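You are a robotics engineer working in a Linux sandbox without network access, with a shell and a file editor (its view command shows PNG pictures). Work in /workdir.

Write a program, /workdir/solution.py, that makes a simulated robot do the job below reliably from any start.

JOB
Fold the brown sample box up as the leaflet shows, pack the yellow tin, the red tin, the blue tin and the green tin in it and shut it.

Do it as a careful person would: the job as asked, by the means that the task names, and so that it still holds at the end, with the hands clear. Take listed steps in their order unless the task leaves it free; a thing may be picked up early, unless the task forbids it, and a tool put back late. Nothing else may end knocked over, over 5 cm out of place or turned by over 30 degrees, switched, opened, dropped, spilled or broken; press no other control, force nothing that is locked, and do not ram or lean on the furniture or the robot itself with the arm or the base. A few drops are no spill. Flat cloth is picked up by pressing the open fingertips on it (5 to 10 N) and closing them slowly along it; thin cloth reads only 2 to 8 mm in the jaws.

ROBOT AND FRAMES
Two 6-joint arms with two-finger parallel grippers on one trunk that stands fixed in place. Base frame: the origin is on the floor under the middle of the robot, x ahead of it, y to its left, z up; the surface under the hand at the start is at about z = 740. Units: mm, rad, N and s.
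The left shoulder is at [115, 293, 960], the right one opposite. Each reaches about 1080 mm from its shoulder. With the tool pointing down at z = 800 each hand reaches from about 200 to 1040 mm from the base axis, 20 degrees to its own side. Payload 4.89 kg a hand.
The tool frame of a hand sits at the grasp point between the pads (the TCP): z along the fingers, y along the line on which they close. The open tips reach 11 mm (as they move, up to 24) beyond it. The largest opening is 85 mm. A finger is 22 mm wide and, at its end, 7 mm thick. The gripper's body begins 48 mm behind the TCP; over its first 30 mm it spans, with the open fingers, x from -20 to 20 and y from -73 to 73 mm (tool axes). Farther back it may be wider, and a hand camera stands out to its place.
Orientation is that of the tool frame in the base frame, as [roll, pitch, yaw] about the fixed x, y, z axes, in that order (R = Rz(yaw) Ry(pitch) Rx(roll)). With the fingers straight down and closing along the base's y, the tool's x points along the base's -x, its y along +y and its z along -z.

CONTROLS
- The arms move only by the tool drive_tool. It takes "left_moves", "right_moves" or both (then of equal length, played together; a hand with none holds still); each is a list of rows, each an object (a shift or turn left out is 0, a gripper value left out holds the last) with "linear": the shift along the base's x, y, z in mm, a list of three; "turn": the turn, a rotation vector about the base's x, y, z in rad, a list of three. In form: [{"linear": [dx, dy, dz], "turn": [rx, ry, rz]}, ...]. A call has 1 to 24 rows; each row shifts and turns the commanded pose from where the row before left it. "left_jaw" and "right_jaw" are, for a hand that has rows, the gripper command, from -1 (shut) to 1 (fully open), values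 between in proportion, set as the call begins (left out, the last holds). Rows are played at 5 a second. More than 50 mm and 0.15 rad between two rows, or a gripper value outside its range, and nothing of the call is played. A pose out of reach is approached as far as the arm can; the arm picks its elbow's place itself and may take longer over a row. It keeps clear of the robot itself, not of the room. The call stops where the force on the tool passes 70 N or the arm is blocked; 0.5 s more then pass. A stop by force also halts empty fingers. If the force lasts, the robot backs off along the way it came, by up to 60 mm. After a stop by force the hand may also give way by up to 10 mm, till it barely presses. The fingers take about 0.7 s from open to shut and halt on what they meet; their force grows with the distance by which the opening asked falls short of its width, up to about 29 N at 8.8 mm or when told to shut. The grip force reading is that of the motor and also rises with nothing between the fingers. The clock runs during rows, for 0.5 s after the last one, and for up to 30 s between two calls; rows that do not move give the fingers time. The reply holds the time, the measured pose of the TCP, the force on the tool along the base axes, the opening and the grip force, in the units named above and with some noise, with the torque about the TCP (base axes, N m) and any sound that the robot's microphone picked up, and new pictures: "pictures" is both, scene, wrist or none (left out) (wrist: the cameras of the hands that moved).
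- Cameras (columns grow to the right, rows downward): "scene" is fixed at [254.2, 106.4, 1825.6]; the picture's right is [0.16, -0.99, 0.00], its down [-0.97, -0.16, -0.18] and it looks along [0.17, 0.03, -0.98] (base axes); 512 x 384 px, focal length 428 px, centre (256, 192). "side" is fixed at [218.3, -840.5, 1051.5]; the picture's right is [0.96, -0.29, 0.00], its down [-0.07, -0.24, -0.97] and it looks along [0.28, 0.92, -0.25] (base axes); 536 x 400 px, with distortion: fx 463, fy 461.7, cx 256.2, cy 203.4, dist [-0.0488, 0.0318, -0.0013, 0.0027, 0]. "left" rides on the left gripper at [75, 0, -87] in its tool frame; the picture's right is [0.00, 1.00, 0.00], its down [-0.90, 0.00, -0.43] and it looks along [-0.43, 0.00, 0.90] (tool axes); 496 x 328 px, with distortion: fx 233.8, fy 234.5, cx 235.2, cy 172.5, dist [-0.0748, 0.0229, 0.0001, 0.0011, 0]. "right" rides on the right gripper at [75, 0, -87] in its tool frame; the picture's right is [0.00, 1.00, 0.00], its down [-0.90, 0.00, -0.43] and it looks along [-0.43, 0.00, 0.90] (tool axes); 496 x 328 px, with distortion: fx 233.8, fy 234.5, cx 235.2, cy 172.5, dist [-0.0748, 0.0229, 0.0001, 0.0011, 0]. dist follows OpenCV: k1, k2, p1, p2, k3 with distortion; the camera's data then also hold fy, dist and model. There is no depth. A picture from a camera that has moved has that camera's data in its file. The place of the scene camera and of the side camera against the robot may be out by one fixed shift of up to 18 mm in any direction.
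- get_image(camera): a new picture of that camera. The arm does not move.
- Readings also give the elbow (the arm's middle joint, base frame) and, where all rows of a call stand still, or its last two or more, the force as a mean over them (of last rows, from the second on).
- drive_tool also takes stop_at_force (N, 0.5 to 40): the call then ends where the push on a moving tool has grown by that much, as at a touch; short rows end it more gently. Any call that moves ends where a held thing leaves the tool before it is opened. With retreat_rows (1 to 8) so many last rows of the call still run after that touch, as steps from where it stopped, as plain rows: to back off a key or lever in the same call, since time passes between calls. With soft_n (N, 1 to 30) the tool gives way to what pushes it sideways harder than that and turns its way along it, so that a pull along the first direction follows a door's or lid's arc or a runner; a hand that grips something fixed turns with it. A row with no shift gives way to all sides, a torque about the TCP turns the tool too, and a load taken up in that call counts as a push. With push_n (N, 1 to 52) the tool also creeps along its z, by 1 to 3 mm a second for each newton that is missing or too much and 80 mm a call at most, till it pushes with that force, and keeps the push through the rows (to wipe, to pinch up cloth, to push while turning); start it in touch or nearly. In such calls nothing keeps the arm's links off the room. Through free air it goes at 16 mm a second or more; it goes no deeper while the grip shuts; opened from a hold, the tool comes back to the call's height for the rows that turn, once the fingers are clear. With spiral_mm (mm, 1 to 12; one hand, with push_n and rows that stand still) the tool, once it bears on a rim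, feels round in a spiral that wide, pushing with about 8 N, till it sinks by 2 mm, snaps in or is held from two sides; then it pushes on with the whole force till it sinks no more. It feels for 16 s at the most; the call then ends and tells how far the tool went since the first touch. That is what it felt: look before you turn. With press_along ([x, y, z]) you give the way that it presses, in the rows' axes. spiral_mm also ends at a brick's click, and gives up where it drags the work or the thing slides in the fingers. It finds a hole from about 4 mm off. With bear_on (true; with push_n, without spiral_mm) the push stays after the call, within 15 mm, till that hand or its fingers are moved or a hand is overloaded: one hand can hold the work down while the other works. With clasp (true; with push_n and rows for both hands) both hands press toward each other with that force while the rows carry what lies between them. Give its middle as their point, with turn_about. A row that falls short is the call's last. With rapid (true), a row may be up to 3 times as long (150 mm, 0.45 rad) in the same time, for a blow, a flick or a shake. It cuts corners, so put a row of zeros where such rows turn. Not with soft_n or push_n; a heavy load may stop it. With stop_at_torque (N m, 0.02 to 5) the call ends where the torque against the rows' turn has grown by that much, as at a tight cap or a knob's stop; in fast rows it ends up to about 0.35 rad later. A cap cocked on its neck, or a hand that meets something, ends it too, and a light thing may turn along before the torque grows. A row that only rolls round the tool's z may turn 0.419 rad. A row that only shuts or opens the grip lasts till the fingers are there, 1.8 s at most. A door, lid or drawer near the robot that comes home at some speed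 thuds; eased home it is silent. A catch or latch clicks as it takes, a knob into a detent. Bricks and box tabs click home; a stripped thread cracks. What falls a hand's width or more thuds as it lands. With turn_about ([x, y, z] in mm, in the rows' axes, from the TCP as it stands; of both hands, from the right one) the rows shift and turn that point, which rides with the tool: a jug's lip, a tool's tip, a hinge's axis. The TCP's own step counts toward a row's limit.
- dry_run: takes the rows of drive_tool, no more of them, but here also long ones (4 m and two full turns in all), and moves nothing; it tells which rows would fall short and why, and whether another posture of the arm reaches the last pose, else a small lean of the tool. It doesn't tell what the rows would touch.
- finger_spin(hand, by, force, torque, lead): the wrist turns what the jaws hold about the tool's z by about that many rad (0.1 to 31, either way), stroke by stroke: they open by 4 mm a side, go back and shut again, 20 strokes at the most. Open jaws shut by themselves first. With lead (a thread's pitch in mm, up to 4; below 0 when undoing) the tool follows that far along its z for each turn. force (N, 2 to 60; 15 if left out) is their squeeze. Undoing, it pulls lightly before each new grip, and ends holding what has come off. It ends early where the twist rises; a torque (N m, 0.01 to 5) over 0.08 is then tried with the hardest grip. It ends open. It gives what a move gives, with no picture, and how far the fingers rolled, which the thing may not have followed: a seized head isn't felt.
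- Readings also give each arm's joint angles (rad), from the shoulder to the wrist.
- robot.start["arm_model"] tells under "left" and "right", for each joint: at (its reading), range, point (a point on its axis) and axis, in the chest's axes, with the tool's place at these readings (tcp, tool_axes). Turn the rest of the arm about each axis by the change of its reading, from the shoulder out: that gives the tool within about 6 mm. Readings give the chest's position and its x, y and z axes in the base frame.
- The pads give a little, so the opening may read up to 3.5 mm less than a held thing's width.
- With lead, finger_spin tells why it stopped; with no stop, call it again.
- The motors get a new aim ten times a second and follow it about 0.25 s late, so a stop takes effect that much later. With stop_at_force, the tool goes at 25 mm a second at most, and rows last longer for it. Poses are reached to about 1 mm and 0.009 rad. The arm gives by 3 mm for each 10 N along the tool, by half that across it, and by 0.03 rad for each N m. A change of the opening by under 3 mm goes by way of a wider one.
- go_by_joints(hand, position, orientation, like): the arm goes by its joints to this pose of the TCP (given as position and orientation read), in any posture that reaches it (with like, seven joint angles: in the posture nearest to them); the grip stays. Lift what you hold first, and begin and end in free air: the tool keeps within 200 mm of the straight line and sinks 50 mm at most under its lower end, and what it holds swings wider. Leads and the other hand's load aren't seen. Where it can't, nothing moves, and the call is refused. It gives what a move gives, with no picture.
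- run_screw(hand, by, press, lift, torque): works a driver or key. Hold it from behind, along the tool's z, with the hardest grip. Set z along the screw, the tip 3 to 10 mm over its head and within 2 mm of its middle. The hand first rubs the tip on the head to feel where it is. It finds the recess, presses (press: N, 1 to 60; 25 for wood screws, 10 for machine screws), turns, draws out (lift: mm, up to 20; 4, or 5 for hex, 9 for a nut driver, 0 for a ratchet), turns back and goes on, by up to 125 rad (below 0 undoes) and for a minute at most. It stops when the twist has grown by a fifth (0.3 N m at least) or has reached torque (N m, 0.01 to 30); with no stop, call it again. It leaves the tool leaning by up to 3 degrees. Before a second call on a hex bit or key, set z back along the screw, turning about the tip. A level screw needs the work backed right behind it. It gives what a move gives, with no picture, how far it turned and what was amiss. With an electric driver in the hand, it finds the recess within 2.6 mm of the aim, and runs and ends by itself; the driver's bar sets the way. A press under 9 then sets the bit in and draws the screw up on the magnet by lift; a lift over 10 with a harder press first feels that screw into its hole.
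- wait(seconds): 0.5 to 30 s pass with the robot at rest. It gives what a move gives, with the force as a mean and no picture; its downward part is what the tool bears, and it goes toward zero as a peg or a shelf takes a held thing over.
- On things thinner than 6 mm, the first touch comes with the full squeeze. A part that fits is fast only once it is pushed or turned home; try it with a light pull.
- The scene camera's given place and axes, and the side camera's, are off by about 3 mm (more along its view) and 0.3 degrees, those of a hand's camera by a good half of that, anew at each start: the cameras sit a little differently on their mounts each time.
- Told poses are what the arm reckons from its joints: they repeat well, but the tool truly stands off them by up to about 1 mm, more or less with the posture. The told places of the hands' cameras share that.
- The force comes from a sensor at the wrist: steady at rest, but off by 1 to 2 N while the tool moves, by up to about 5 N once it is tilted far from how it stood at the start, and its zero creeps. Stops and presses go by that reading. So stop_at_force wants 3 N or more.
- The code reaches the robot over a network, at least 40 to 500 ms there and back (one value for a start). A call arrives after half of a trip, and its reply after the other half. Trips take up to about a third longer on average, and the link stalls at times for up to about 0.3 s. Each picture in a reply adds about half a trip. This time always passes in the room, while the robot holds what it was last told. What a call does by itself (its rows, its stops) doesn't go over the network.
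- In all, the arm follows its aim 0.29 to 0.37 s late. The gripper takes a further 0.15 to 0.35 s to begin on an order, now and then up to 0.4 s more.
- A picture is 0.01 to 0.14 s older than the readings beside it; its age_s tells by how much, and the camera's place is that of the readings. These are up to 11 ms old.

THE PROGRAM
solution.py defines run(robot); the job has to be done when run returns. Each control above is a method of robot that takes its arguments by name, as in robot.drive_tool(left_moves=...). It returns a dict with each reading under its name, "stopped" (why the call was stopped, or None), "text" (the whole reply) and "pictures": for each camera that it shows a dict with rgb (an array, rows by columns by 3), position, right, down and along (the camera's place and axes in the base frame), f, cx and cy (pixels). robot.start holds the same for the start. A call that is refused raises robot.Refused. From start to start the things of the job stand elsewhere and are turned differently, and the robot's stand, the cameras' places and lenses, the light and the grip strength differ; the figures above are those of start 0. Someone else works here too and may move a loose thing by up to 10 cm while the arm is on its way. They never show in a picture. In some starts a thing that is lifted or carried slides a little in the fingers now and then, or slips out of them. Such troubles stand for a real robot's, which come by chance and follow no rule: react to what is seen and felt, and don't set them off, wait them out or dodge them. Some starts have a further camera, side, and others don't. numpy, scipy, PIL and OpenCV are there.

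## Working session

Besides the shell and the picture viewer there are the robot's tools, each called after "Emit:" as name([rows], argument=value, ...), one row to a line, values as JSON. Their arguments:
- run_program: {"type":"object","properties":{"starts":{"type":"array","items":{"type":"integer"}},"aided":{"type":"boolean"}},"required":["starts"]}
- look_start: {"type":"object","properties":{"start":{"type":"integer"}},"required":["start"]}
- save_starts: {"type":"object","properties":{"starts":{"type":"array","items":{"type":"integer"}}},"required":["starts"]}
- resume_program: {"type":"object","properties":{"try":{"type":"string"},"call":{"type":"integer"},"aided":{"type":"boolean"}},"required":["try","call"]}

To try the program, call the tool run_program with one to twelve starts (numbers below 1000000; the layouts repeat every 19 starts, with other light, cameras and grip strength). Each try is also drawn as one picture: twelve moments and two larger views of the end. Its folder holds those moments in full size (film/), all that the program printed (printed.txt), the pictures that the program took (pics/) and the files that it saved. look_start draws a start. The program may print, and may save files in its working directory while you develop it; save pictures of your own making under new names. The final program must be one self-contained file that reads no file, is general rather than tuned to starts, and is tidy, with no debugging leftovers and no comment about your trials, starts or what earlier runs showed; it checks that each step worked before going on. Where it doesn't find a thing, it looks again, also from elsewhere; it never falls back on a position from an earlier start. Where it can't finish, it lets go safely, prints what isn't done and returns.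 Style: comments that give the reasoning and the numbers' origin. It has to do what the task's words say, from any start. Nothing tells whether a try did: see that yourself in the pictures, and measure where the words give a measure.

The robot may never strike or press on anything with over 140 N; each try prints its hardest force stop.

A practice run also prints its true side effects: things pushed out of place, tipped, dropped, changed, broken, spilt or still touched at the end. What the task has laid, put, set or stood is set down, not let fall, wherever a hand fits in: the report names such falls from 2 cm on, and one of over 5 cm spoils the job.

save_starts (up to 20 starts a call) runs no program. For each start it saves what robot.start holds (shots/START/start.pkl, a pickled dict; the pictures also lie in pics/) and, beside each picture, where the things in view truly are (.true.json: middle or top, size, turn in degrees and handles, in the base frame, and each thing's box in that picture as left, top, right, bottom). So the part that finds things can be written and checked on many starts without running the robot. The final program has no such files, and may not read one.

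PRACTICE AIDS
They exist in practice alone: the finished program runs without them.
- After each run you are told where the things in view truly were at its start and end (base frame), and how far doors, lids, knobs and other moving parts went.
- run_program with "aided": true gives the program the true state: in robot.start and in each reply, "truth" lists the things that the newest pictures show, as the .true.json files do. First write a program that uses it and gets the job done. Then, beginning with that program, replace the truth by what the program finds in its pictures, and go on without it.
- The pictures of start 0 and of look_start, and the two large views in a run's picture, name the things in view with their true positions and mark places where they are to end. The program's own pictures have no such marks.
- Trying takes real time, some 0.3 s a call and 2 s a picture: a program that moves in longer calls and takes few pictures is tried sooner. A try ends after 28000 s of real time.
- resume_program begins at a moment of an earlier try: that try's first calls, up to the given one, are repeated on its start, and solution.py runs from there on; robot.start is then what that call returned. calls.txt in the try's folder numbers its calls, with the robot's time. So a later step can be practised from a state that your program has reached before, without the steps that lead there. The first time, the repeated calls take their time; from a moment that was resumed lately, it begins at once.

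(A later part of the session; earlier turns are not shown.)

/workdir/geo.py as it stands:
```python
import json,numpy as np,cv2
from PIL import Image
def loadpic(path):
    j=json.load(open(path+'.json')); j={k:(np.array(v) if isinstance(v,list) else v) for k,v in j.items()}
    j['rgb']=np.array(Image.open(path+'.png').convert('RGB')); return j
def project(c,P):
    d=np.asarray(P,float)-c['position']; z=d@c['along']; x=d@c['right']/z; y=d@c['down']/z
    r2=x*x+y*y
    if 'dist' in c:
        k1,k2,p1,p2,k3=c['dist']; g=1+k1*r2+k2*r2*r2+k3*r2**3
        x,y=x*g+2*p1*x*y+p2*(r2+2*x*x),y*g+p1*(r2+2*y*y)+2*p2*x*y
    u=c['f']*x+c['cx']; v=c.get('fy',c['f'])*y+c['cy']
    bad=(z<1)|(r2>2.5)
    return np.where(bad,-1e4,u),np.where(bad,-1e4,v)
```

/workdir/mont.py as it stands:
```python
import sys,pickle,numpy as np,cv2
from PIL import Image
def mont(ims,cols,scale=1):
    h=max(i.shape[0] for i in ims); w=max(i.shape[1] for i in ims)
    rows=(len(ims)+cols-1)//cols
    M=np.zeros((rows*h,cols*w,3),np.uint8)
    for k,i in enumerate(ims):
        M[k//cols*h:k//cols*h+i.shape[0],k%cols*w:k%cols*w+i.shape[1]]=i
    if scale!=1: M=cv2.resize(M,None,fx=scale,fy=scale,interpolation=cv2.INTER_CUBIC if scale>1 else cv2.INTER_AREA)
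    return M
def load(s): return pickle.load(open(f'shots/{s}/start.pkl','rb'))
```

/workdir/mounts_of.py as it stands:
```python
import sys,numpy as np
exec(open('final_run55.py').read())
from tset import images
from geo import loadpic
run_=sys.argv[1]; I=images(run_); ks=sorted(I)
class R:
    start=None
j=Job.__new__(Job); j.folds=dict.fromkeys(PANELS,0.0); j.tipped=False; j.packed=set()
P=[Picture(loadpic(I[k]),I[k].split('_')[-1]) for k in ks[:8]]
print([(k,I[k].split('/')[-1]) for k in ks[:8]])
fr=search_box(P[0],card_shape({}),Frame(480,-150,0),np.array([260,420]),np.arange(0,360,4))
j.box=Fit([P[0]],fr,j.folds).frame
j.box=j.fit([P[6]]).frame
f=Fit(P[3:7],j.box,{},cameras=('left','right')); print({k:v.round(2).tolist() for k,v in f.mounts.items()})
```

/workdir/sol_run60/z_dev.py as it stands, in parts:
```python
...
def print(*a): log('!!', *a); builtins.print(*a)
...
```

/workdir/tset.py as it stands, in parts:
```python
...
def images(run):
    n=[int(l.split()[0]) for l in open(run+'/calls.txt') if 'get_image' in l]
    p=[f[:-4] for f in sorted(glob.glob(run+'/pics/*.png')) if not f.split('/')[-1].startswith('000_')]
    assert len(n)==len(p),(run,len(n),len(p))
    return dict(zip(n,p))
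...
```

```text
truly, parts that move: brown sample box left back ear turns from 90 (shut) to 0 (open) degrees: 0 at the start, -11.7 to 158.1 on the way, 89.4 at the end; brown sample box left lid wing turns from 90 (shut) to 0 (open) degrees: 0 at the start, 0 to 172 on the way, 97.3 at the end; brown sample box left side turns from 90 (shut) to 0 (open) degrees: 0 at the start, 0 to 140.2 on the way, 89.3 at the end; brown sample box back wall turns from 90 (shut) to 0 (open) degrees: -0 at the start, -0.6 to 90.9 on the way, 87.3 at the end; brown sample box lid turns from 90 (shut) to 0 (open) degrees: 0 at the start, -0.8 to 91.8 on the way, 91.8 at the end; brown sample box left front ear turns from 90 (shut) to 0 (open) degrees: -0 at the start, -11.8 to 161.2 on the way, 89.6 at the end; brown sample box lid flap turns from 90 (shut) to 0 (open) degrees: 0 at the start, 0 to 111.9 on the way, 87.7 at the end; brown sample box front wall turns from 90 (shut) to 0 (open) degrees: -0 at the start, -0.1 to 90.9 on the way, 89.4 at the end
The box is folded, packed and shut.

start 239: the program ran to its end; ended at 871 s after 390 calls; force stops 0; side effects: none; picture: runs/060_start239/film.png
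truly, at the start (base frame, mm): brown sample box middle [557.0, -168.0, 741.0], turned -176.0 degrees; yellow tin middle [402.0, 32.0, 754.0], turned -21.0 degrees; brown sample box inside top [557.0, -169.0, 743.0], turned -176.0 degrees; red tin middle [386.0, 101.0, 754.0], turned -7.0 degrees; blue tin middle [403.0, 170.0, 754.0], turned 7.0 degrees; green tin middle [388.0, 239.0, 754.0], turned 21.0 degrees; brown sample box left lid wing middle [669.0, -345.0, 741.0], turned to 0.0 degrees (shut 90.0, open 0.0); brown sample box lid middle [569.0, -348.0, 741.0], turned to 0.0 degrees (shut 90.0, open 0.0); brown sample box left back ear middle [673.0, -253.0, 741.0], turned to 0.0 degrees (shut 90.0, open 0.0); brown sample box back wall middle [563.0, -261.0, 741.0], turned to -0.0 degrees (shut 90.0, open 0.0); checked towel middle [826.0, 193.0, 760.0], its own corners [[869.0, 74.0, 741.0], [918.0, 129.0, 741.0], [719.0, 292.0, 743.0], [837.0, 185.0, 785.0]], 22% lying open; brown sample box lid flap middle [575.0, -432.0, 741.0], turned to 0.0 degrees (shut 90.0, open 0.0); brown sample box left side middle [667.0, -160.0, 741.0], turned to 0.0 degrees (shut 90.0, open 0.0); brown sample box right lid wing middle [469.0, -358.0, 741.0], turned to 0.0 degrees (shut 90.0, open 0.0); brown sample box right back ear middle [453.0, -268.0, 741.0], turned to 0.0 degrees (shut 90.0, open 0.0); sample box leaflet middle [903.0, -196.0, 873.0], turned -89.0 degrees
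truly, at the end (base frame, mm): brown sample box middle [541.0, -116.0, 741.0], turned -174.0 degrees; yellow tin middle [576.0, -141.0, 753.0], turned -56.0 degrees; brown sample box inside top [542.0, -117.0, 743.0], turned -174.0 degrees; red tin middle [511.0, -148.0, 753.0], turned -46.0 degrees; blue tin middle [571.0, -90.0, 753.0], turned -40.0 degrees; green tin middle [505.0, -97.0, 753.0], turned -26.0 degrees; sample tray middle [395.0, 135.0, 744.0], turned -1.0 degrees; brown sample box right back ear middle [489.0, -188.0, 766.0], turned to 89.4 degrees (shut 90.0, open 0.0); brown sample box wall top middle [534.0, -50.0, 790.0], turned to 87.1 degrees (shut 90.0, open 0.0); brown sample box back wall middle [549.0, -185.0, 766.0], turned to 87.3 degrees (shut 90.0, open 0.0); brown sample box front wall middle [534.0, -47.0, 766.0], turned to 89.4 degrees (shut 90.0, open 0.0); brown sample box right front ear middle [477.0, -56.0, 766.0], turned to 89.6 degrees (shut 90.0, open 0.0); brown sample box inner wall middle [535.0, -54.0, 766.0], turned to 92.0 degrees (shut 90.0, open 0.0); brown sample box lid flap middle [535.0, -58.0, 772.0], turned to 87.6 degrees (shut 90.0, open 0.0); brown sample box left front ear middle [591.0, -44.0, 765.0], turned to 89.6 degrees (shut 90.0, open 0.0); brown sample box left back ear middle [607.0, -175.0, 765.0], turned to 89.4 degrees (shut 90.0, open 0.0)
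truly, parts that move: brown sample box left lid wing turns from 90 (shut) to 0 (open) degrees: 0 at the start, 0 to 172 on the way, 98.8 at the end; brown sample box lid turns from 90 (shut) to 0 (open) degrees: 0 at the start, -1.2 to 91.9 on the way, 91.9 at the end; brown sample box left back ear turns from 90 (shut) to 0 (open) degrees: 0 at the start, -14.5 to 158.2 on the way, 89.4 at the end; brown sample box back wall turns from 90 (shut) to 0 (open) degrees: -0 at the start, -0.8 to 90.6 on the way, 87.3 at the end; brown sample box lid flap turns from 90 (shut) to 0 (open) degrees: 0 at the start, 0 to 112.4 on the way, 87.6 at the end; brown sample box left side turns from 90 (shut) to 0 (open) degrees: 0 at the start, 0 to 141.5 on the way, 90.6 at the end; brown sample box right lid wing turns from 90 (shut) to 0 (open) degrees: 0 at the start, 0 to 172 on the way, 96.9 at the end; brown sample box right back ear turns from 90 (shut) to 0 (open) degrees: 0 at the start, -10.1 to 158.4 on the way, 89.4 at the end
The box is folded, packed and shut.

start 240: the program ran to its end; ended at 824 s after 391 calls; force stops 0; side effects: none; picture: runs/060_start240/film.png
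truly, at the start (base frame, mm): brown sample box middle [352.0, -167.0, 741.0], turned 176.0 degrees; yellow tin middle [333.0, 205.0, 754.0], turned -150.0 degrees; brown sample box inside top [352.0, -169.0, 743.0], turned 176.0 degrees; red tin middle [396.0, 172.0, 754.0], turned -136.0 degrees; blue tin middle [438.0, 116.0, 754.0], turned -122.0 degrees; green tin middle [502.0, 84.0, 754.0], turned -108.0 degrees; sample box leaflet middle [710.0, -230.0, 873.0], turned -90.0 degrees; brown sample box left back ear middle [456.0, -267.0, 741.0], turned to 0.0 degrees (shut 90.0, open 0.0); checked towel middle [726.0, 143.0, 760.0], its own corners [[769.0, 24.0, 741.0], [818.0, 79.0, 741.0], [619.0, 241.0, 743.0], [737.0, 135.0, 785.0]], 22% lying open; brown sample box left side middle [462.0, -174.0, 741.0], turned to -0.0 degrees (shut 90.0, open 0.0); brown sample box left lid wing middle [439.0, -357.0, 741.0], turned to 0.0 degrees (shut 90.0, open 0.0); sample tray middle [417.0, 144.0, 744.0], turned -130.0 degrees; brown sample box back wall middle [346.0, -260.0, 741.0], turned to -0.0 degrees (shut 90.0, open 0.0); brown sample box left front ear middle [468.0, -80.0, 741.0], turned to -0.0 degrees (shut 90.0, open 0.0); brown sample box lid middle [340.0, -348.0, 741.0], turned to -0.0 degrees (shut 90.0, open 0.0); brown sample box lid flap middle [334.0, -431.0, 741.0], turned to 0.0 degrees (shut 90.0, open 0.0)
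truly, at the end (base frame, mm): brown sample box middle [422.0, -99.0, 741.0], turned -173.0 degrees; yellow tin middle [457.0, -123.0, 753.0], turned 165.0 degrees; brown sample box inside top [422.0, -100.0, 743.0], turned -173.0 degrees; red tin middle [392.0, -130.0, 753.0], turned 178.0 degrees; blue tin middle [451.0, -72.0, 753.0], turned -166.0 degrees; green tin middle [387.0, -81.0, 753.0], turned -154.0 degrees; sample tray middle [417.0, 144.0, 744.0], turned -130.0 degrees; brown sample box wall top middle [414.0, -33.0, 790.0], turned to 85.9 degrees (shut 90.0, open 0.0); brown sample box left front ear middle [471.0, -27.0, 765.0], turned to 89.6 degrees (shut 90.0, open 0.0); brown sample box back wall middle [430.0, -169.0, 766.0], turned to 87.3 degrees (shut 90.0, open 0.0); brown sample box front wall middle [413.0, -30.0, 766.0], turned to 89.4 degrees (shut 90.0, open 0.0); brown sample box left back ear middle [488.0, -157.0, 765.0], turned to 89.4 degrees (shut 90.0, open 0.0); brown sample box inner wall middle [414.0, -37.0, 766.0], turned to 93.3 degrees (shut 90.0, open 0.0); brown sample box lid flap middle [415.0, -41.0, 773.0], turned to 88.2 degrees (shut 90.0, open 0.0); brown sample box right back ear middle [370.0, -171.0, 766.0], turned to 89.4 degrees (shut 90.0, open 0.0); brown sample box right front ear middle [357.0, -40.0, 766.0], turned to 89.6 degrees (shut 90.0, open 0.0)
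truly, parts that move: brown sample box left back ear turns from 90 (shut) to 0 (open) degrees: 0 at the start, -16.1 to 158.5 on the way, 89.4 at the end; brown sample box left side turns from 90 (shut) to 0 (open) degrees: -0 at the start, -0 to 141.9 on the way, 90.2 at the end; brown sample box left lid wing turns from 90 (shut) to 0 (open) degrees: 0 at the start, 0 to 172 on the way, 96.9 at the end; brown sample box back wall turns from 90 (shut) to 0 (open) degrees: -0 at the start, -0.8 to 90.6 on the way, 87.3 at the end; brown sample box left front ear turns from 90 (shut) to 0 (open) degrees: -0 at the start, -16.2 to 160.4 on the way, 89.6 at the end; brown sample box lid turns from 90 (shut) to 0 (open) degrees: -0 at the start, -0.8 to 91.2 on the way, 91.2 at the end; brown sample box lid flap turns from 90 (shut) to 0 (open) degrees: 0 at the start, 0 to 113.6 on the way, 88.2 at the end; brown sample box right lid wing turns from 90 (shut) to 0 (open) degrees: 0 at the start, 0 to 172 on the way, 96.5 at the end
The box is folded, packed and shut.

start 241: the program ran to its end; ended at 922 s after 395 calls; force stops 0; side effects: none; picture: runs/060_start241/film.png
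truly, at the start (base frame, mm): brown sample box middle [496.0, -197.0, 741.0], turned -164.0 degrees; yellow tin middle [410.0, 172.0, 754.0], turned -139.0 degrees; brown sample box inside top [496.0, -199.0, 743.0], turned -164.0 degrees; red tin middle [478.0, 152.0, 754.0], turned -125.0 degrees; blue tin middle [531.0, 105.0, 754.0], turned -111.0 degrees; green tin middle [599.0, 85.0, 754.0], turned -97.0 degrees; brown sample box left back ear middle [628.0, -255.0, 741.0], turned to 0.0 degrees (shut 90.0, open 0.0); brown sample box back wall middle [522.0, -287.0, 741.0], turned to -0.0 degrees (shut 90.0, open 0.0); brown sample box left side middle [602.0, -166.0, 741.0], turned to 0.0 degrees (shut 90.0, open 0.0); sample tray middle [505.0, 129.0, 744.0], turned -119.0 degrees; brown sample box left lid wing middle [644.0, -345.0, 741.0], turned to 0.0 degrees (shut 90.0, open 0.0); brown sample box lid middle [547.0, -371.0, 741.0], turned to -0.0 degrees (shut 90.0, open 0.0); brown sample box left front ear middle [575.0, -75.0, 741.0], turned to -0.0 degrees (shut 90.0, open 0.0); brown sample box front wall middle [469.0, -108.0, 741.0], turned to -0.0 degrees (shut 90.0, open 0.0); brown sample box right back ear middle [416.0, -317.0, 741.0], turned to 0.0 degrees (shut 90.0, open 0.0); sample box leaflet middle [877.0, -208.0, 873.0], turned -100.0 degrees
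truly, at the end (base frame, mm): brown sample box middle [489.0, -141.0, 741.0], turned -173.0 degrees; yellow tin middle [525.0, -163.0, 753.0], turned 174.0 degrees; brown sample box inside top [489.0, -143.0, 743.0], turned -173.0 degrees; red tin middle [459.0, -172.0, 753.0], turned -175.0 degrees; blue tin middle [519.0, -116.0, 753.0], turned -161.0 degrees; green tin middle [453.0, -122.0, 753.0], turned -147.0 degrees; sample tray middle [505.0, 129.0, 744.0], turned -119.0 degrees; brown sample box wall top middle [480.0, -76.0, 790.0], turned to 88.5 degrees (shut 90.0, open 0.0); brown sample box right back ear middle [438.0, -214.0, 766.0], turned to 89.4 degrees (shut 90.0, open 0.0); brown sample box back wall middle [498.0, -211.0, 766.0], turned to 87.3 degrees (shut 90.0, open 0.0); brown sample box front wall middle [480.0, -73.0, 766.0], turned to 89.4 degrees (shut 90.0, open 0.0); brown sample box left front ear middle [537.0, -69.0, 765.0], turned to 89.6 degrees (shut 90.0, open 0.0); brown sample box inner wall middle [481.0, -80.0, 766.0], turned to 90.6 degrees (shut 90.0, open 0.0); brown sample box lid flap middle [481.0, -84.0, 772.0], turned to 87.8 degrees (shut 90.0, open 0.0); brown sample box right front ear middle [423.0, -83.0, 766.0], turned to 89.6 degrees (shut 90.0, open 0.0); brown sample box left back ear middle [556.0, -199.0, 765.0], turned to 89.4 degrees (shut 90.0, open 0.0)
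truly, parts that move: brown sample box left back ear turns from 90 (shut) to 0 (open) degrees: 0 at the start, -11.7 to 158.7 on the way, 89.4 at the end; brown sample box back wall turns from 90 (shut) to 0 (open) degrees: -0 at the start, -0.8 to 90.6 on the way, 87.3 at the end; brown sample box left side turns from 90 (shut) to 0 (open) degrees: 0 at the start, 0 to 140.2 on the way, 90.2 at the end; brown sample box left lid wing turns from 90 (shut) to 0 (open) degrees: 0 at the start, 0 to 172 on the way, 97.5 at the end; brown sample box lid turns from 90 (shut) to 0 (open) degrees: -0 at the start, -1 to 91.7 on the way, 91.7 at the end; brown sample box left front ear turns from 90 (shut) to 0 (open) degrees: -0 at the start, -11.8 to 160.4 on the way, 89.6 at the end; brown sample box front wall turns from 90 (shut) to 0 (open) degrees: -0 at the start, -0.1 to 90.8 on the way, 89.4 at the end; brown sample box right back ear turns from 90 (shut) to 0 (open) degrees: 0 at the start, -12.1 to 159 on the way, 89.4 at the end
The box is folded, packed and shut.

start 242: the program ran to its end; ended at 925 s after 392 calls; force stops 0; side effects: none; picture: runs/060_start242/film.png
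truly, at the start (base frame, mm): brown sample box middle [392.0, -167.0, 741.0], turned 159.0 degrees; yellow tin middle [462.0, 201.0, 754.0], turned 73.0 degrees; brown sample box inside top [391.0, -168.0, 743.0], turned 159.0 degrees; red tin middle [394.0, 182.0, 754.0], turned 87.0 degrees; blue tin middle [324.0, 194.0, 754.0], turned 101.0 degrees; green tin middle [256.0, 175.0, 754.0], turned 115.0 degrees; sample box leaflet middle [703.0, -215.0, 873.0], turned -92.0 degrees; brown sample box left front ear middle [529.0, -117.0, 741.0], turned to -0.0 degrees (shut 90.0, open 0.0); brown sample box left side middle [495.0, -206.0, 741.0], turned to 0.0 degrees (shut 90.0, open 0.0); brown sample box front wall middle [425.0, -79.0, 741.0], turned to -0.0 degrees (shut 90.0, open 0.0); brown sample box wall top middle [434.0, -54.0, 741.0], turned to -0.0 degrees (shut 90.0, open 0.0); brown sample box inner wall middle [444.0, -29.0, 741.0], turned to 0.0 degrees (shut 90.0, open 0.0); brown sample box left back ear middle [462.0, -292.0, 741.0], turned to 0.0 degrees (shut 90.0, open 0.0); checked towel middle [676.0, 143.0, 760.0], its own corners [[719.0, 24.0, 741.0], [768.0, 79.0, 741.0], [569.0, 241.0, 743.0], [687.0, 135.0, 785.0]], 22% lying open; brown sample box back wall middle [358.0, -254.0, 741.0], turned to -0.0 degrees (shut 90.0, open 0.0); brown sample box right front ear middle [322.0, -39.0, 741.0], turned to -0.0 degrees (shut 90.0, open 0.0)
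truly, at the end (base frame, mm): brown sample box middle [406.0, -50.0, 741.0], turned -174.0 degrees; yellow tin middle [442.0, -73.0, 753.0], turned 16.0 degrees; brown sample box inside top [406.0, -52.0, 743.0], turned -174.0 degrees; red tin middle [378.0, -81.0, 753.0], turned 38.0 degrees; blue tin middle [437.0, -23.0, 753.0], turned 56.0 degrees; green tin middle [372.0, -31.0, 753.0], turned 82.0 degrees; sample tray middle [359.0, 188.0, 744.0], turned 93.0 degrees; brown sample box left front ear middle [457.0, 21.0, 766.0], turned to 89.6 degrees (shut 90.0, open 0.0); brown sample box wall top middle [400.0, 15.0, 790.0], turned to 82.1 degrees (shut 90.0, open 0.0); brown sample box back wall middle [413.0, -120.0, 766.0], turned to 87.2 degrees (shut 90.0, open 0.0); sample box leaflet middle [703.0, -215.0, 873.0], turned -92.0 degrees; checked towel middle [676.0, 143.0, 760.0], its own corners [[719.0, 24.0, 741.0], [768.0, 79.0, 741.0], [569.0, 241.0, 743.0], [687.0, 135.0, 785.0]], 22% lying open; brown sample box left back ear middle [472.0, -110.0, 766.0], turned to 89.4 degrees (shut 90.0, open 0.0); brown sample box front wall middle [399.0, 19.0, 766.0], turned to 89.4 degrees (shut 90.0, open 0.0); brown sample box lid flap middle [400.0, 7.0, 775.0], turned to 88.7 degrees (shut 90.0, open 0.0); brown sample box inner wall middle [400.0, 12.0, 767.0], turned to 97.0 degrees (shut 90.0, open 0.0)
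truly, parts that move: brown sample box left front ear turns from 90 (shut) to 0 (open) degrees: -0 at the start, -14.5 to 161.5 on the way, 89.6 at the end; brown sample box left side turns from 90 (shut) to 0 (open) degrees: 0 at the start, 0 to 141.5 on the way, 89.3 at the end; brown sample box front wall turns from 90 (shut) to 0 (open) degrees: -0 at the start, -0.1 to 90.6 on the way, 89.4 at the end; brown sample box wall top turns from 90 (shut) to 0 (open) degrees: -0 at the start, -0 to 90 on the way, 82.1 at the end; brown sample box inner wall turns from 90 (shut) to 0 (open) degrees: 0 at the start, 0 to 110.4 on the way, 97 at the end; brown sample box left back ear turns from 90 (shut) to 0 (open) degrees: 0 at the start, -14.5 to 158.4 on the way, 89.4 at the end; brown sample box back wall turns from 90 (shut) to 0 (open) degrees: -0 at the start, -0.7 to 91.2 on the way, 87.2 at the end; brown sample box right front ear turns from 90 (shut) to 0 (open) degrees: -0 at the start, -11.1 to 161.3 on the way, 89.6 at the end
The box is folded, packed and shut.

start 243: the program ran to its end; ended at 837 s after 394 calls; force stops 0; side effects: none; picture: runs/060_start243/film.png
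truly, at the start (base frame, mm): brown sample box middle [391.0, -80.0, 741.0], turned -151.0 degrees; yellow tin middle [251.0, 251.0, 754.0], turned -109.0 degrees; brown sample box inside top [392.0, -82.0, 743.0], turned -151.0 degrees; red tin middle [319.0, 269.0, 754.0], turned -95.0 degrees; blue tin middle [389.0, 254.0, 754.0], turned -81.0 degrees; green tin middle [457.0, 271.0, 754.0], turned -67.0 degrees; sample box leaflet middle [761.0, -119.0, 873.0], turned -102.0 degrees; brown sample box left back ear middle [533.0, -109.0, 741.0], turned to 0.0 degrees (shut 90.0, open 0.0); brown sample box left side middle [488.0, -27.0, 741.0], turned to 0.0 degrees (shut 90.0, open 0.0); brown sample box left front ear middle [443.0, 56.0, 741.0], turned to -0.0 degrees (shut 90.0, open 0.0); brown sample box left lid wing middle [567.0, -194.0, 741.0], turned to 0.0 degrees (shut 90.0, open 0.0); brown sample box back wall middle [436.0, -162.0, 741.0], turned to -0.0 degrees (shut 90.0, open 0.0); checked towel middle [676.0, 243.0, 760.0], its own corners [[719.0, 124.0, 741.0], [768.0, 179.0, 741.0], [569.0, 341.0, 743.0], [687.0, 235.0, 785.0]], 22% lying open; brown sample box lid middle [478.0, -240.0, 741.0], turned to -0.0 degrees (shut 90.0, open 0.0); brown sample box front wall middle [347.0, 2.0, 741.0], turned to -0.0 degrees (shut 90.0, open 0.0); brown sample box wall top middle [333.0, 26.0, 741.0], turned to -0.0 degrees (shut 90.0, open 0.0)
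truly, at the end (base frame, mm): brown sample box middle [407.0, -61.0, 741.0], turned -174.0 degrees; yellow tin middle [440.0, -87.0, 753.0], turned -151.0 degrees; brown sample box inside top [407.0, -62.0, 743.0], turned -174.0 degrees; red tin middle [376.0, -94.0, 753.0], turned -139.0 degrees; blue tin middle [435.0, -35.0, 753.0], turned -138.0 degrees; green tin middle [371.0, -43.0, 753.0], turned -130.0 degrees; sample tray middle [354.0, 261.0, 744.0], turned -89.0 degrees; checked towel middle [676.0, 243.0, 760.0], its own corners [[719.0, 124.0, 741.0], [768.0, 179.0, 741.0], [569.0, 341.0, 743.0], [687.0, 235.0, 785.0]], 22% lying open; yellow t-shirt middle [661.0, -480.0, 775.0], its own corners (two of the hem, then the upper outer ends) [[742.0, -485.0, 742.0], [666.0, -503.0, 741.0], [645.0, -382.0, 741.0], [722.0, -553.0, 743.0]], the middle of its top edge [569.0, -427.0, 742.0], 17% lying open; brown sample box left front ear middle [457.0, 11.0, 765.0], turned to 89.6 degrees (shut 90.0, open 0.0); brown sample box wall top middle [400.0, 5.0, 790.0], turned to 87.0 degrees (shut 90.0, open 0.0); brown sample box back wall middle [414.0, -131.0, 766.0], turned to 87.3 degrees (shut 90.0, open 0.0); brown sample box left back ear middle [472.0, -120.0, 765.0], turned to 89.4 degrees (shut 90.0, open 0.0); brown sample box front wall middle [400.0, 8.0, 766.0], turned to 89.4 degrees (shut 90.0, open 0.0); brown sample box inner wall middle [400.0, 1.0, 766.0], turned to 92.1 degrees (shut 90.0, open 0.0); brown sample box lid flap middle [401.0, -3.0, 773.0], turned to 88.2 degrees (shut 90.0, open 0.0)
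truly, parts that move: brown sample box left back ear turns from 90 (shut) to 0 (open) degrees: 0 at the start, -12.7 to 157.9 on the way, 89.4 at the end; brown sample box left side turns from 90 (shut) to 0 (open) degrees: 0 at the start, 0 to 140.6 on the way, 90.1 at the end; brown sample box left front ear turns from 90 (shut) to 0 (open) degrees: -0 at the start, -12.7 to 160.5 on the way, 89.6 at the end; brown sample box left lid wing turns from 90 (shut) to 0 (open) degrees: 0 at the start, 0 to 172 on the way, 96.8 at the end; brown sample box back wall turns from 90 (shut) to 0 (open) degrees: -0 at the start, -0.9 to 90.7 on the way, 87.3 at the end; brown sample box lid turns from 90 (shut) to 0 (open) degrees: -0 at the start, -1.1 to 91.2 on the way, 91.2 at the end; brown sample box front wall turns from 90 (shut) to 0 (open) degrees: -0 at the start, -0.1 to 90.7 on the way, 89.4 at the end; brown sample box wall top turns from 90 (shut) to 0 (open) degrees: -0 at the start, -0 to 98.3 on the way, 87 at the end
The box is folded, packed and shut.

start 244: the program ran to its end; ended at 852 s after 393 calls; force stops 0; side effects: none; picture: runs/060_start244/film.png
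truly, at the start (base frame, mm): brown sample box middle [518.0, -197.0, 741.0], turned -157.0 degrees; yellow tin middle [445.0, 164.0, 754.0], turned -133.0 degrees; brown sample box inside top [519.0, -199.0, 743.0], turned -157.0 degrees; red tin middle [515.0, 152.0, 754.0], turned -119.0 degrees; blue tin middle [572.0, 111.0, 754.0], turned -105.0 degrees; green tin middle [642.0, 99.0, 754.0], turned -91.0 degrees; sample tray middle [544.0, 131.0, 744.0], turned -113.0 degrees; brown sample box left back ear middle [656.0, -240.0, 741.0], turned to 0.0 degrees (shut 90.0, open 0.0); brown sample box back wall middle [554.0, -283.0, 741.0], turned to -0.0 degrees (shut 90.0, open 0.0); brown sample box left side middle [620.0, -154.0, 741.0], turned to 0.0 degrees (shut 90.0, open 0.0); brown sample box left lid wing middle [681.0, -328.0, 741.0], turned to 0.0 degrees (shut 90.0, open 0.0); sample box leaflet middle [861.0, -268.0, 873.0], turned -100.0 degrees; brown sample box lid middle [588.0, -364.0, 741.0], turned to 0.0 degrees (shut 90.0, open 0.0); brown sample box left front ear middle [583.0, -67.0, 741.0], turned to -0.0 degrees (shut 90.0, open 0.0); brown sample box right back ear middle [452.0, -325.0, 741.0], turned to 0.0 degrees (shut 90.0, open 0.0); brown sample box front wall middle [482.0, -111.0, 741.0], turned to -0.0 degrees (shut 90.0, open 0.0)
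truly, at the end (base frame, mm): brown sample box middle [532.0, -113.0, 741.0], turned -174.0 degrees; yellow tin middle [567.0, -139.0, 753.0], turned 177.0 degrees; brown sample box inside top [532.0, -115.0, 743.0], turned -174.0 degrees; red tin middle [501.0, -145.0, 753.0], turned -172.0 degrees; blue tin middle [561.0, -88.0, 753.0], turned -158.0 degrees; green tin middle [497.0, -95.0, 753.0], turned -146.0 degrees; sample tray middle [544.0, 131.0, 744.0], turned -113.0 degrees; brown sample box right back ear middle [479.0, -184.0, 766.0], turned to 89.4 degrees (shut 90.0, open 0.0); brown sample box wall top middle [526.0, -47.0, 790.0], turned to 86.9 degrees (shut 90.0, open 0.0); brown sample box back wall middle [539.0, -183.0, 766.0], turned to 87.3 degrees (shut 90.0, open 0.0); brown sample box front wall middle [526.0, -44.0, 766.0], turned to 89.4 degrees (shut 90.0, open 0.0); brown sample box right front ear middle [468.0, -53.0, 766.0], turned to 89.6 degrees (shut 90.0, open 0.0); brown sample box inner wall middle [526.0, -51.0, 766.0], turned to 92.2 degrees (shut 90.0, open 0.0); brown sample box lid flap middle [527.0, -55.0, 773.0], turned to 88.0 degrees (shut 90.0, open 0.0); brown sample box left front ear middle [583.0, -42.0, 765.0], turned to 89.6 degrees (shut 90.0, open 0.0); brown sample box left back ear middle [598.0, -173.0, 765.0], turned to 89.4 degrees (shut 90.0, open 0.0)
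truly, parts that move: brown sample box left back ear turns from 90 (shut) to 0 (open) degrees: 0 at the start, -10 to 158.7 on the way, 89.4 at the end; brown sample box back wall turns from 90 (shut) to 0 (open) degrees: -0 at the start, -1 to 90.7 on the way, 87.3 at the end; brown sample box left side turns from 90 (shut) to 0 (open) degrees: 0 at the start, 0 to 139.4 on the way, 90.6 at the end; brown sample box left lid wing turns from 90 (shut) to 0 (open) degrees: 0 at the start, 0 to 172 on the way, 97.1 at the end; brown sample box lid turns from 90 (shut) to 0 (open) degrees: 0 at the start, -1 to 91.5 on the way, 91.5 at the end; brown sample box left front ear turns from 90 (shut) to 0 (open) degrees: -0 at the start, -10.1 to 160.7 on the way, 89.6 at the end; brown sample box right back ear turns from 90 (shut) to 0 (open) degrees: 0 at the start, -9.8 to 159.1 on the way, 89.4 at the end; brown sample box front wall turns from 90 (shut) to 0 (open) degrees: -0 at the start, -0.1 to 90.6 on the way, 89.4 at the end
The box is folded, packed and shut.

start 245: the program ran to its end; ended at 863 s after 391 calls; force stops 0; side effects: none; picture: runs/060_start245/film.png
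truly, at the start (base frame, mm): brown sample box middle [489.0, -264.0, 741.0], turned 164.0 degrees; yellow tin middle [610.0, 207.0, 754.0], turned 66.0 degrees; brown sample box inside top [488.0, -266.0, 743.0], turned 164.0 degrees; red tin middle [540.0, 195.0, 754.0], turned 80.0 degrees; blue tin middle [472.0, 215.0, 754.0], turned 94.0 degrees; green tin middle [402.0, 204.0, 754.0], turned 108.0 degrees; brown sample box left front ear middle [621.0, -204.0, 741.0], turned to -0.0 degrees (shut 90.0, open 0.0); brown sample box left side middle [595.0, -295.0, 741.0], turned to -0.0 degrees (shut 90.0, open 0.0); brown sample box left back ear middle [569.0, -384.0, 741.0], turned to 0.0 degrees (shut 90.0, open 0.0); brown sample box front wall middle [515.0, -174.0, 741.0], turned to -0.0 degrees (shut 90.0, open 0.0); brown sample box wall top middle [523.0, -148.0, 741.0], turned to -0.0 degrees (shut 90.0, open 0.0); sample box leaflet middle [915.0, -174.0, 873.0], turned -99.0 degrees; brown sample box inner wall middle [530.0, -122.0, 741.0], turned to -0.0 degrees (shut 90.0, open 0.0); sample tray middle [506.0, 205.0, 744.0], turned 86.0 degrees; brown sample box back wall middle [463.0, -354.0, 741.0], turned to -0.0 degrees (shut 90.0, open 0.0); brown sample box left lid wing middle [533.0, -469.0, 741.0], turned to 0.0 degrees (shut 90.0, open 0.0)
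truly, at the end (base frame, mm): brown sample box middle [526.0, -117.0, 741.0], turned -174.0 degrees; yellow tin middle [561.0, -141.0, 753.0], turned 3.0 degrees; brown sample box inside top [526.0, -119.0, 743.0], turned -174.0 degrees; red tin middle [497.0, -148.0, 753.0], turned 22.0 degrees; blue tin middle [557.0, -89.0, 753.0], turned 36.0 degrees; green tin middle [492.0, -97.0, 753.0], turned 56.0 degrees; sample tray middle [506.0, 205.0, 744.0], turned 86.0 degrees; brown sample box right back ear middle [474.0, -189.0, 766.0], turned to 89.4 degrees (shut 90.0, open 0.0); brown sample box wall top middle [519.0, -51.0, 790.0], turned to 86.6 degrees (shut 90.0, open 0.0); brown sample box back wall middle [534.0, -187.0, 766.0], turned to 87.3 degrees (shut 90.0, open 0.0); brown sample box front wall middle [519.0, -48.0, 766.0], turned to 89.4 degrees (shut 90.0, open 0.0); brown sample box right front ear middle [462.0, -57.0, 766.0], turned to 89.6 degrees (shut 90.0, open 0.0); brown sample box inner wall middle [520.0, -55.0, 766.0], turned to 92.5 degrees (shut 90.0, open 0.0); brown sample box lid flap middle [520.0, -59.0, 773.0], turned to 88.0 degrees (shut 90.0, open 0.0); brown sample box left front ear middle [576.0, -45.0, 765.0], turned to 89.6 degrees (shut 90.0, open 0.0); brown sample box left back ear middle [592.0, -176.0, 765.0], turned to 89.4 degrees (shut 90.0, open 0.0)
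truly, parts that move: brown sample box left front ear turns from 90 (shut) to 0 (open) degrees: -0 at the start, -11.7 to 161.2 on the way, 89.6 at the end; brown sample box left side turns from 90 (shut) to 0 (open) degrees: -0 at the start, -0 to 140.1 on the way, 90.5 at the end; brown sample box left back ear turns from 90 (shut) to 0 (open) degrees: 0 at the start, -11.7 to 158.2 on the way, 89.4 at the end; brown sample box front wall turns from 90 (shut) to 0 (open) degrees: -0 at the start, -0.1 to 90.6 on the way, 89.4 at the end; brown sample box wall top turns from 90 (shut) to 0 (open) degrees: -0 at the start, -0 to 98.4 on the way, 86.6 at the end; brown sample box inner wall turns from 90 (shut) to 0 (open) degrees: -0 at the start, -0 to 108.8 on the way, 92.5 at the end; brown sample box back wall turns from 90 (shut) to 0 (open) degrees: -0 at the start, -0.7 to 90.6 on the way, 87.3 at the end; brown sample box left lid wing turns from 90 (shut) to 0 (open) degrees: 0 at the start, 0 to 172 on the way, 96.9 at the end
The box is folded, packed and shut.

start 246: the program ran to its end; ended at 886 s after 389 calls; force stops 0; side effects: none; picture: runs/060_start246/film.png
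truly, at the start (base frame, mm): brown sample box middle [437.0, -200.0, 741.0], turned 177.0 degrees; yellow tin middle [410.0, 114.0, 754.0], turned -115.0 degrees; brown sample box inside top [437.0, -201.0, 743.0], turned 177.0 degrees; red tin middle [480.0, 124.0, 754.0], turned -101.0 degrees; blue tin middle [548.0, 101.0, 754.0], turned -87.0 degrees; green tin middle [618.0, 111.0, 754.0], turned -73.0 degrees; brown sample box left side middle [547.0, -206.0, 741.0], turned to 0.0 degrees (shut 90.0, open 0.0); brown sample box left back ear middle [541.0, -299.0, 741.0], turned to 0.0 degrees (shut 90.0, open 0.0); brown sample box back wall middle [431.0, -293.0, 741.0], turned to -0.0 degrees (shut 90.0, open 0.0); brown sample box left front ear middle [553.0, -112.0, 741.0], turned to -0.0 degrees (shut 90.0, open 0.0); brown sample box front wall middle [442.0, -107.0, 741.0], turned to -0.0 degrees (shut 90.0, open 0.0); brown sample box left lid wing middle [525.0, -390.0, 741.0], turned to 0.0 degrees (shut 90.0, open 0.0); brown sample box wall top middle [444.0, -79.0, 741.0], turned to -0.0 degrees (shut 90.0, open 0.0); brown sample box lid middle [426.0, -381.0, 741.0], turned to 0.0 degrees (shut 90.0, open 0.0); brown sample box right side middle [326.0, -193.0, 741.0], turned to 0.0 degrees (shut 90.0, open 0.0); brown sample box inner wall middle [446.0, -52.0, 741.0], turned to 0.0 degrees (shut 90.0, open 0.0)
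truly, at the end (base frame, mm): brown sample box middle [475.0, -142.0, 741.0], turned -173.0 degrees; yellow tin middle [510.0, -166.0, 753.0], turned -158.0 degrees; brown sample box inside top [475.0, -144.0, 743.0], turned -173.0 degrees; red tin middle [445.0, -173.0, 753.0], turned -149.0 degrees; blue tin middle [504.0, -117.0, 753.0], turned -138.0 degrees; green tin middle [439.0, -123.0, 753.0], turned -128.0 degrees; sample tray middle [514.0, 112.0, 744.0], turned -95.0 degrees; brown sample box wall top middle [468.0, -77.0, 790.0], turned to 88.1 degrees (shut 90.0, open 0.0); brown sample box back wall middle [483.0, -212.0, 766.0], turned to 87.3 degrees (shut 90.0, open 0.0); brown sample box right back ear middle [423.0, -214.0, 766.0], turned to 89.4 degrees (shut 90.0, open 0.0); brown sample box front wall middle [467.0, -73.0, 766.0], turned to 89.4 degrees (shut 90.0, open 0.0); brown sample box left front ear middle [525.0, -70.0, 766.0], turned to 89.6 degrees (shut 90.0, open 0.0); brown sample box inner wall middle [468.0, -80.0, 766.0], turned to 91.0 degrees (shut 90.0, open 0.0); brown sample box lid flap middle [469.0, -85.0, 772.0], turned to 87.7 degrees (shut 90.0, open 0.0); brown sample box left back ear middle [542.0, -201.0, 765.0], turned to 89.4 degrees (shut 90.0, open 0.0); brown sample box right front ear middle [410.0, -83.0, 766.0], turned to 89.6 degrees (shut 90.0, open 0.0)
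truly, parts that move: brown sample box left side turns from 90 (shut) to 0 (open) degrees: 0 at the start, 0 to 140.4 on the way, 90 at the end; brown sample box left back ear turns from 90 (shut) to 0 (open) degrees: 0 at the start, -12.3 to 157.7 on the way, 89.4 at the end; brown sample box back wall turns from 90 (shut) to 0 (open) degrees: -0 at the start, -0.7 to 90.6 on the way, 87.3 at the end; brown sample box left front ear turns from 90 (shut) to 0 (open) degrees: -0 at the start, -12.3 to 161.1 on the way, 89.6 at the end; brown sample box front wall turns from 90 (shut) to 0 (open) degrees: -0 at the start, -0.1 to 90.5 on the way, 89.4 at the end; brown sample box left lid wing turns from 90 (shut) to 0 (open) degrees: 0 at the start, 0 to 172 on the way, 97.4 at the end; brown sample box wall top turns from 90 (shut) to 0 (open) degrees: -0 at the start, -0 to 98.5 on the way, 88.1 at the end; brown sample box lid turns from 90 (shut) to 0 (open) degrees: 0 at the start, -0.8 to 91.8 on the way, 91.8 at the end
The box is folded, packed and shut.

start 247: the program ran to its end; ended at 839 s after 390 calls; force stops 0; side effects: none; picture: runs/060_start247/film.png
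truly, at the start (base frame, mm): brown sample box middle [468.0, -100.0, 741.0], turned 173.0 degrees; yellow tin middle [343.0, 262.0, 754.0], turned -122.0 degrees; brown sample box inside top [468.0, -101.0, 743.0], turned 173.0 degrees; red tin middle [413.0, 264.0, 754.0], turned -108.0 degrees; blue tin middle [478.0, 234.0, 754.0], turned -94.0 degrees; green tin middle [548.0, 235.0, 754.0], turned -80.0 degrees; brown sample box left front ear middle [590.0, -19.0, 741.0], turned to -0.0 degrees (shut 90.0, open 0.0); brown sample box left side middle [578.0, -113.0, 741.0], turned to 0.0 degrees (shut 90.0, open 0.0); brown sample box front wall middle [480.0, -7.0, 741.0], turned to -0.0 degrees (shut 90.0, open 0.0); brown sample box wall top middle [483.0, 20.0, 741.0], turned to -0.0 degrees (shut 90.0, open 0.0); brown sample box inner wall middle [487.0, 47.0, 741.0], turned to 0.0 degrees (shut 90.0, open 0.0); sample box leaflet middle [805.0, -105.0, 873.0], turned -83.0 degrees; brown sample box left back ear middle [566.0, -205.0, 741.0], turned to 0.0 degrees (shut 90.0, open 0.0); brown sample box back wall middle [457.0, -192.0, 741.0], turned to -0.0 degrees (shut 90.0, open 0.0); sample tray middle [446.0, 249.0, 744.0], turned -102.0 degrees; brown sample box right front ear middle [370.0, 9.0, 741.0], turned to -0.0 degrees (shut 90.0, open 0.0)
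truly, at the end (base frame, mm): brown sample box middle [455.0, -85.0, 741.0], turned -174.0 degrees; yellow tin middle [491.0, -108.0, 753.0], turned -178.0 degrees; brown sample box inside top [455.0, -87.0, 743.0], turned -174.0 degrees; red tin middle [426.0, -114.0, 753.0], turned -168.0 degrees; blue tin middle [487.0, -58.0, 753.0], turned -150.0 degrees; green tin middle [421.0, -65.0, 753.0], turned -146.0 degrees; sample tray middle [446.0, 249.0, 744.0], turned -102.0 degrees; brown sample box wall top middle [449.0, -19.0, 790.0], turned to 86.6 degrees (shut 90.0, open 0.0); brown sample box back wall middle [462.0, -155.0, 766.0], turned to 87.2 degrees (shut 90.0, open 0.0); brown sample box left front ear middle [506.0, -14.0, 765.0], turned to 89.6 degrees (shut 90.0, open 0.0); brown sample box front wall middle [448.0, -16.0, 766.0], turned to 89.4 degrees (shut 90.0, open 0.0); brown sample box right back ear middle [402.0, -157.0, 766.0], turned to 89.4 degrees (shut 90.0, open 0.0); brown sample box lid flap middle [450.0, -28.0, 774.0], turned to 88.4 degrees (shut 90.0, open 0.0); brown sample box inner wall middle [449.0, -23.0, 766.0], turned to 92.5 degrees (shut 90.0, open 0.0); brown sample box left back ear middle [521.0, -145.0, 765.0], turned to 89.4 degrees (shut 90.0, open 0.0); yellow t-shirt middle [711.0, -480.0, 775.0], its own corners (two of the hem, then the upper outer ends) [[792.0, -485.0, 742.0], [716.0, -503.0, 741.0], [695.0, -382.0, 741.0], [772.0, -553.0, 743.0]], the middle of its top edge [619.0, -427.0, 742.0], 17% lying open
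truly, parts that move: brown sample box left front ear turns from 90 (shut) to 0 (open) degrees: -0 at the start, -10.6 to 161.4 on the way, 89.6 at the end; brown sample box left side turns from 90 (shut) to 0 (open) degrees: 0 at the start, 0 to 139.6 on the way, 90 at the end; brown sample box front wall turns from 90 (shut) to 0 (open) degrees: -0 at the start, -0.1 to 90.6 on the way, 89.4 at the end; brown sample box wall top turns from 90 (shut) to 0 (open) degrees: -0 at the start, -0 to 98.3 on the way, 86.6 at the end; brown sample box inner wall turns from 90 (shut) to 0 (open) degrees: 0 at the start, 0 to 108.6 on the way, 92.5 at the end; brown sample box left back ear turns from 90 (shut) to 0 (open) degrees: 0 at the start, -10.6 to 158.6 on the way, 89.4 at the end; brown sample box back wall turns from 90 (shut) to 0 (open) degrees: -0 at the start, -0.9 to 90.7 on the way, 87.2 at the end; brown sample box right front ear turns from 90 (shut) to 0 (open) degrees: -0 at the start, -14.5 to 161.5 on the way, 89.6 at the end
The box is folded, packed and shut.
```

```bash
cd /workdir; python - <<'E'
from tset import images
from geo import loadpic
from mont import mont,Image
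import cv2
I=images('runs/060_start236'); ks=[k for k in sorted(I) if k>=360]; ims=[]
for k in ks:
    a=loadpic(I[k])['rgb'].copy(); a=cv2.resize(a,(496,328)); cv2.putText(a,'%d %s'%(k,I[k].split('_')[-1]),(4,18),0,.6,(255,0,0),2); ims.append(a)
print(ks); Image.fromarray(mont(ims[-12:],3)).save('v/a.png')
E
sed -n 365,452p runs/060_start236/calls.txt | awk '{printf "%s %s %s; ",$1,$2,substr($4,1,3)}'; ls runs/060_start236/pics | head -8; python mounts_of.py runs/060_start236;  python mounts_of.py runs/060_start242
```

```text
[361, 364, 367, 368, 388, 395, 396, 415, 422, 423, 432, 433, 451]
365 831.0 dri; 366 833.4 dri; 367 833.6 get; 368 834.1 get; 369 837.6 dri; 370 840.5 dri; 371 843.5 dri; 372 848.3 dri; 373 849.5 dri; 374 854.6 dri; 375 857.4 dri; 376 858.9 dri; 377 860.6 dri; 378 861.8 dri; 379 863.8 dri; 380 867.2 dri; 381 869.5 dri; 382 870.8 dri; 383 873.2 dri; 384 874.5 dri; 385 876.1 dri; 386 878.7 dri; 387 882.5 dri; 388 882.8 get; 389 884.9 dri; 390 886.9 dri; 391 888.6 dri; 392 891.4 dri; 393 893.0 dri; 394 896.1 dri; 395 896.3 get; 396 896.8 get; 397 899.6 dri; 398 902.5 dri; 399 904.1 dri; 400 908.4 dri; 401 909.6 dri; 402 914.7 dri; 403 917.5 dri; 404 918.9 dri; 405 920.6 dri; 406 921.9 dri; 407 923.7 dri; 408 927.2 dri; 409 929.4 dri; 410 930.6 dri; 411 933.0 dri; 412 934.4 dri; 413 937.1 dri; 414 940.9 dri; 415 941.2 get; 416 942.6 dri; 417 944.6 dri; 418 946.0 dri; 419 948.9 dri; 420 950.5 dri; 421 953.5 dri; 422 953.8 get; 423 954.3 get; 424 957.1 dri; 425 960.4 dri; 426 962.4 dri; 427 965.2 dri; 428 966.3 dri; 429 967.9 dri; 430 969.5 dri; 431 972.5 dri; 432 972.8 get; 433 973.2 get; 434 976.0 dri; 435 979.0 dri; 436 980.6 dri; 437 984.6 dri; 438 985.9 dri; 439 990.9 dri; 440 993.7 dri; 441 995.4 dri; 442 996.6 dri; 443 998.5 dri; 444 1001.9 dri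; 445 1004.1 dri; 446 1005.4 dri; 447 1007.8 dri; 448 1009.2 dri; 449 1011.9 dri; 450 1015.7 dri; 451 1015.9 get; 452 1018.9 dri; 000_left.json
000_left.png
000_right.json
000_right.png
000_scene.json
000_scene.png
000_side.json
000_side.png
[(2, '002_scene'), (3, '003_left'), (4, '004_right'), (6, '007_left'), (9, '011_left'), (13, '016_right'), (16, '021_right'), (19, '025_scene')]
{'left': [1.95, -0.19, -0.69], 'right': [0.06, -1.19, 4.58]}
[(2, '002_scene'), (3, '003_left'), (4, '004_right'), (6, '007_left'), (9, '011_left'), (13, '017_right'), (16, '021_right'), (19, '025_scene')]
{'left': [-0.43, -2.4, 1.27], 'right': [1.97, -1.41, 1.76]}
```

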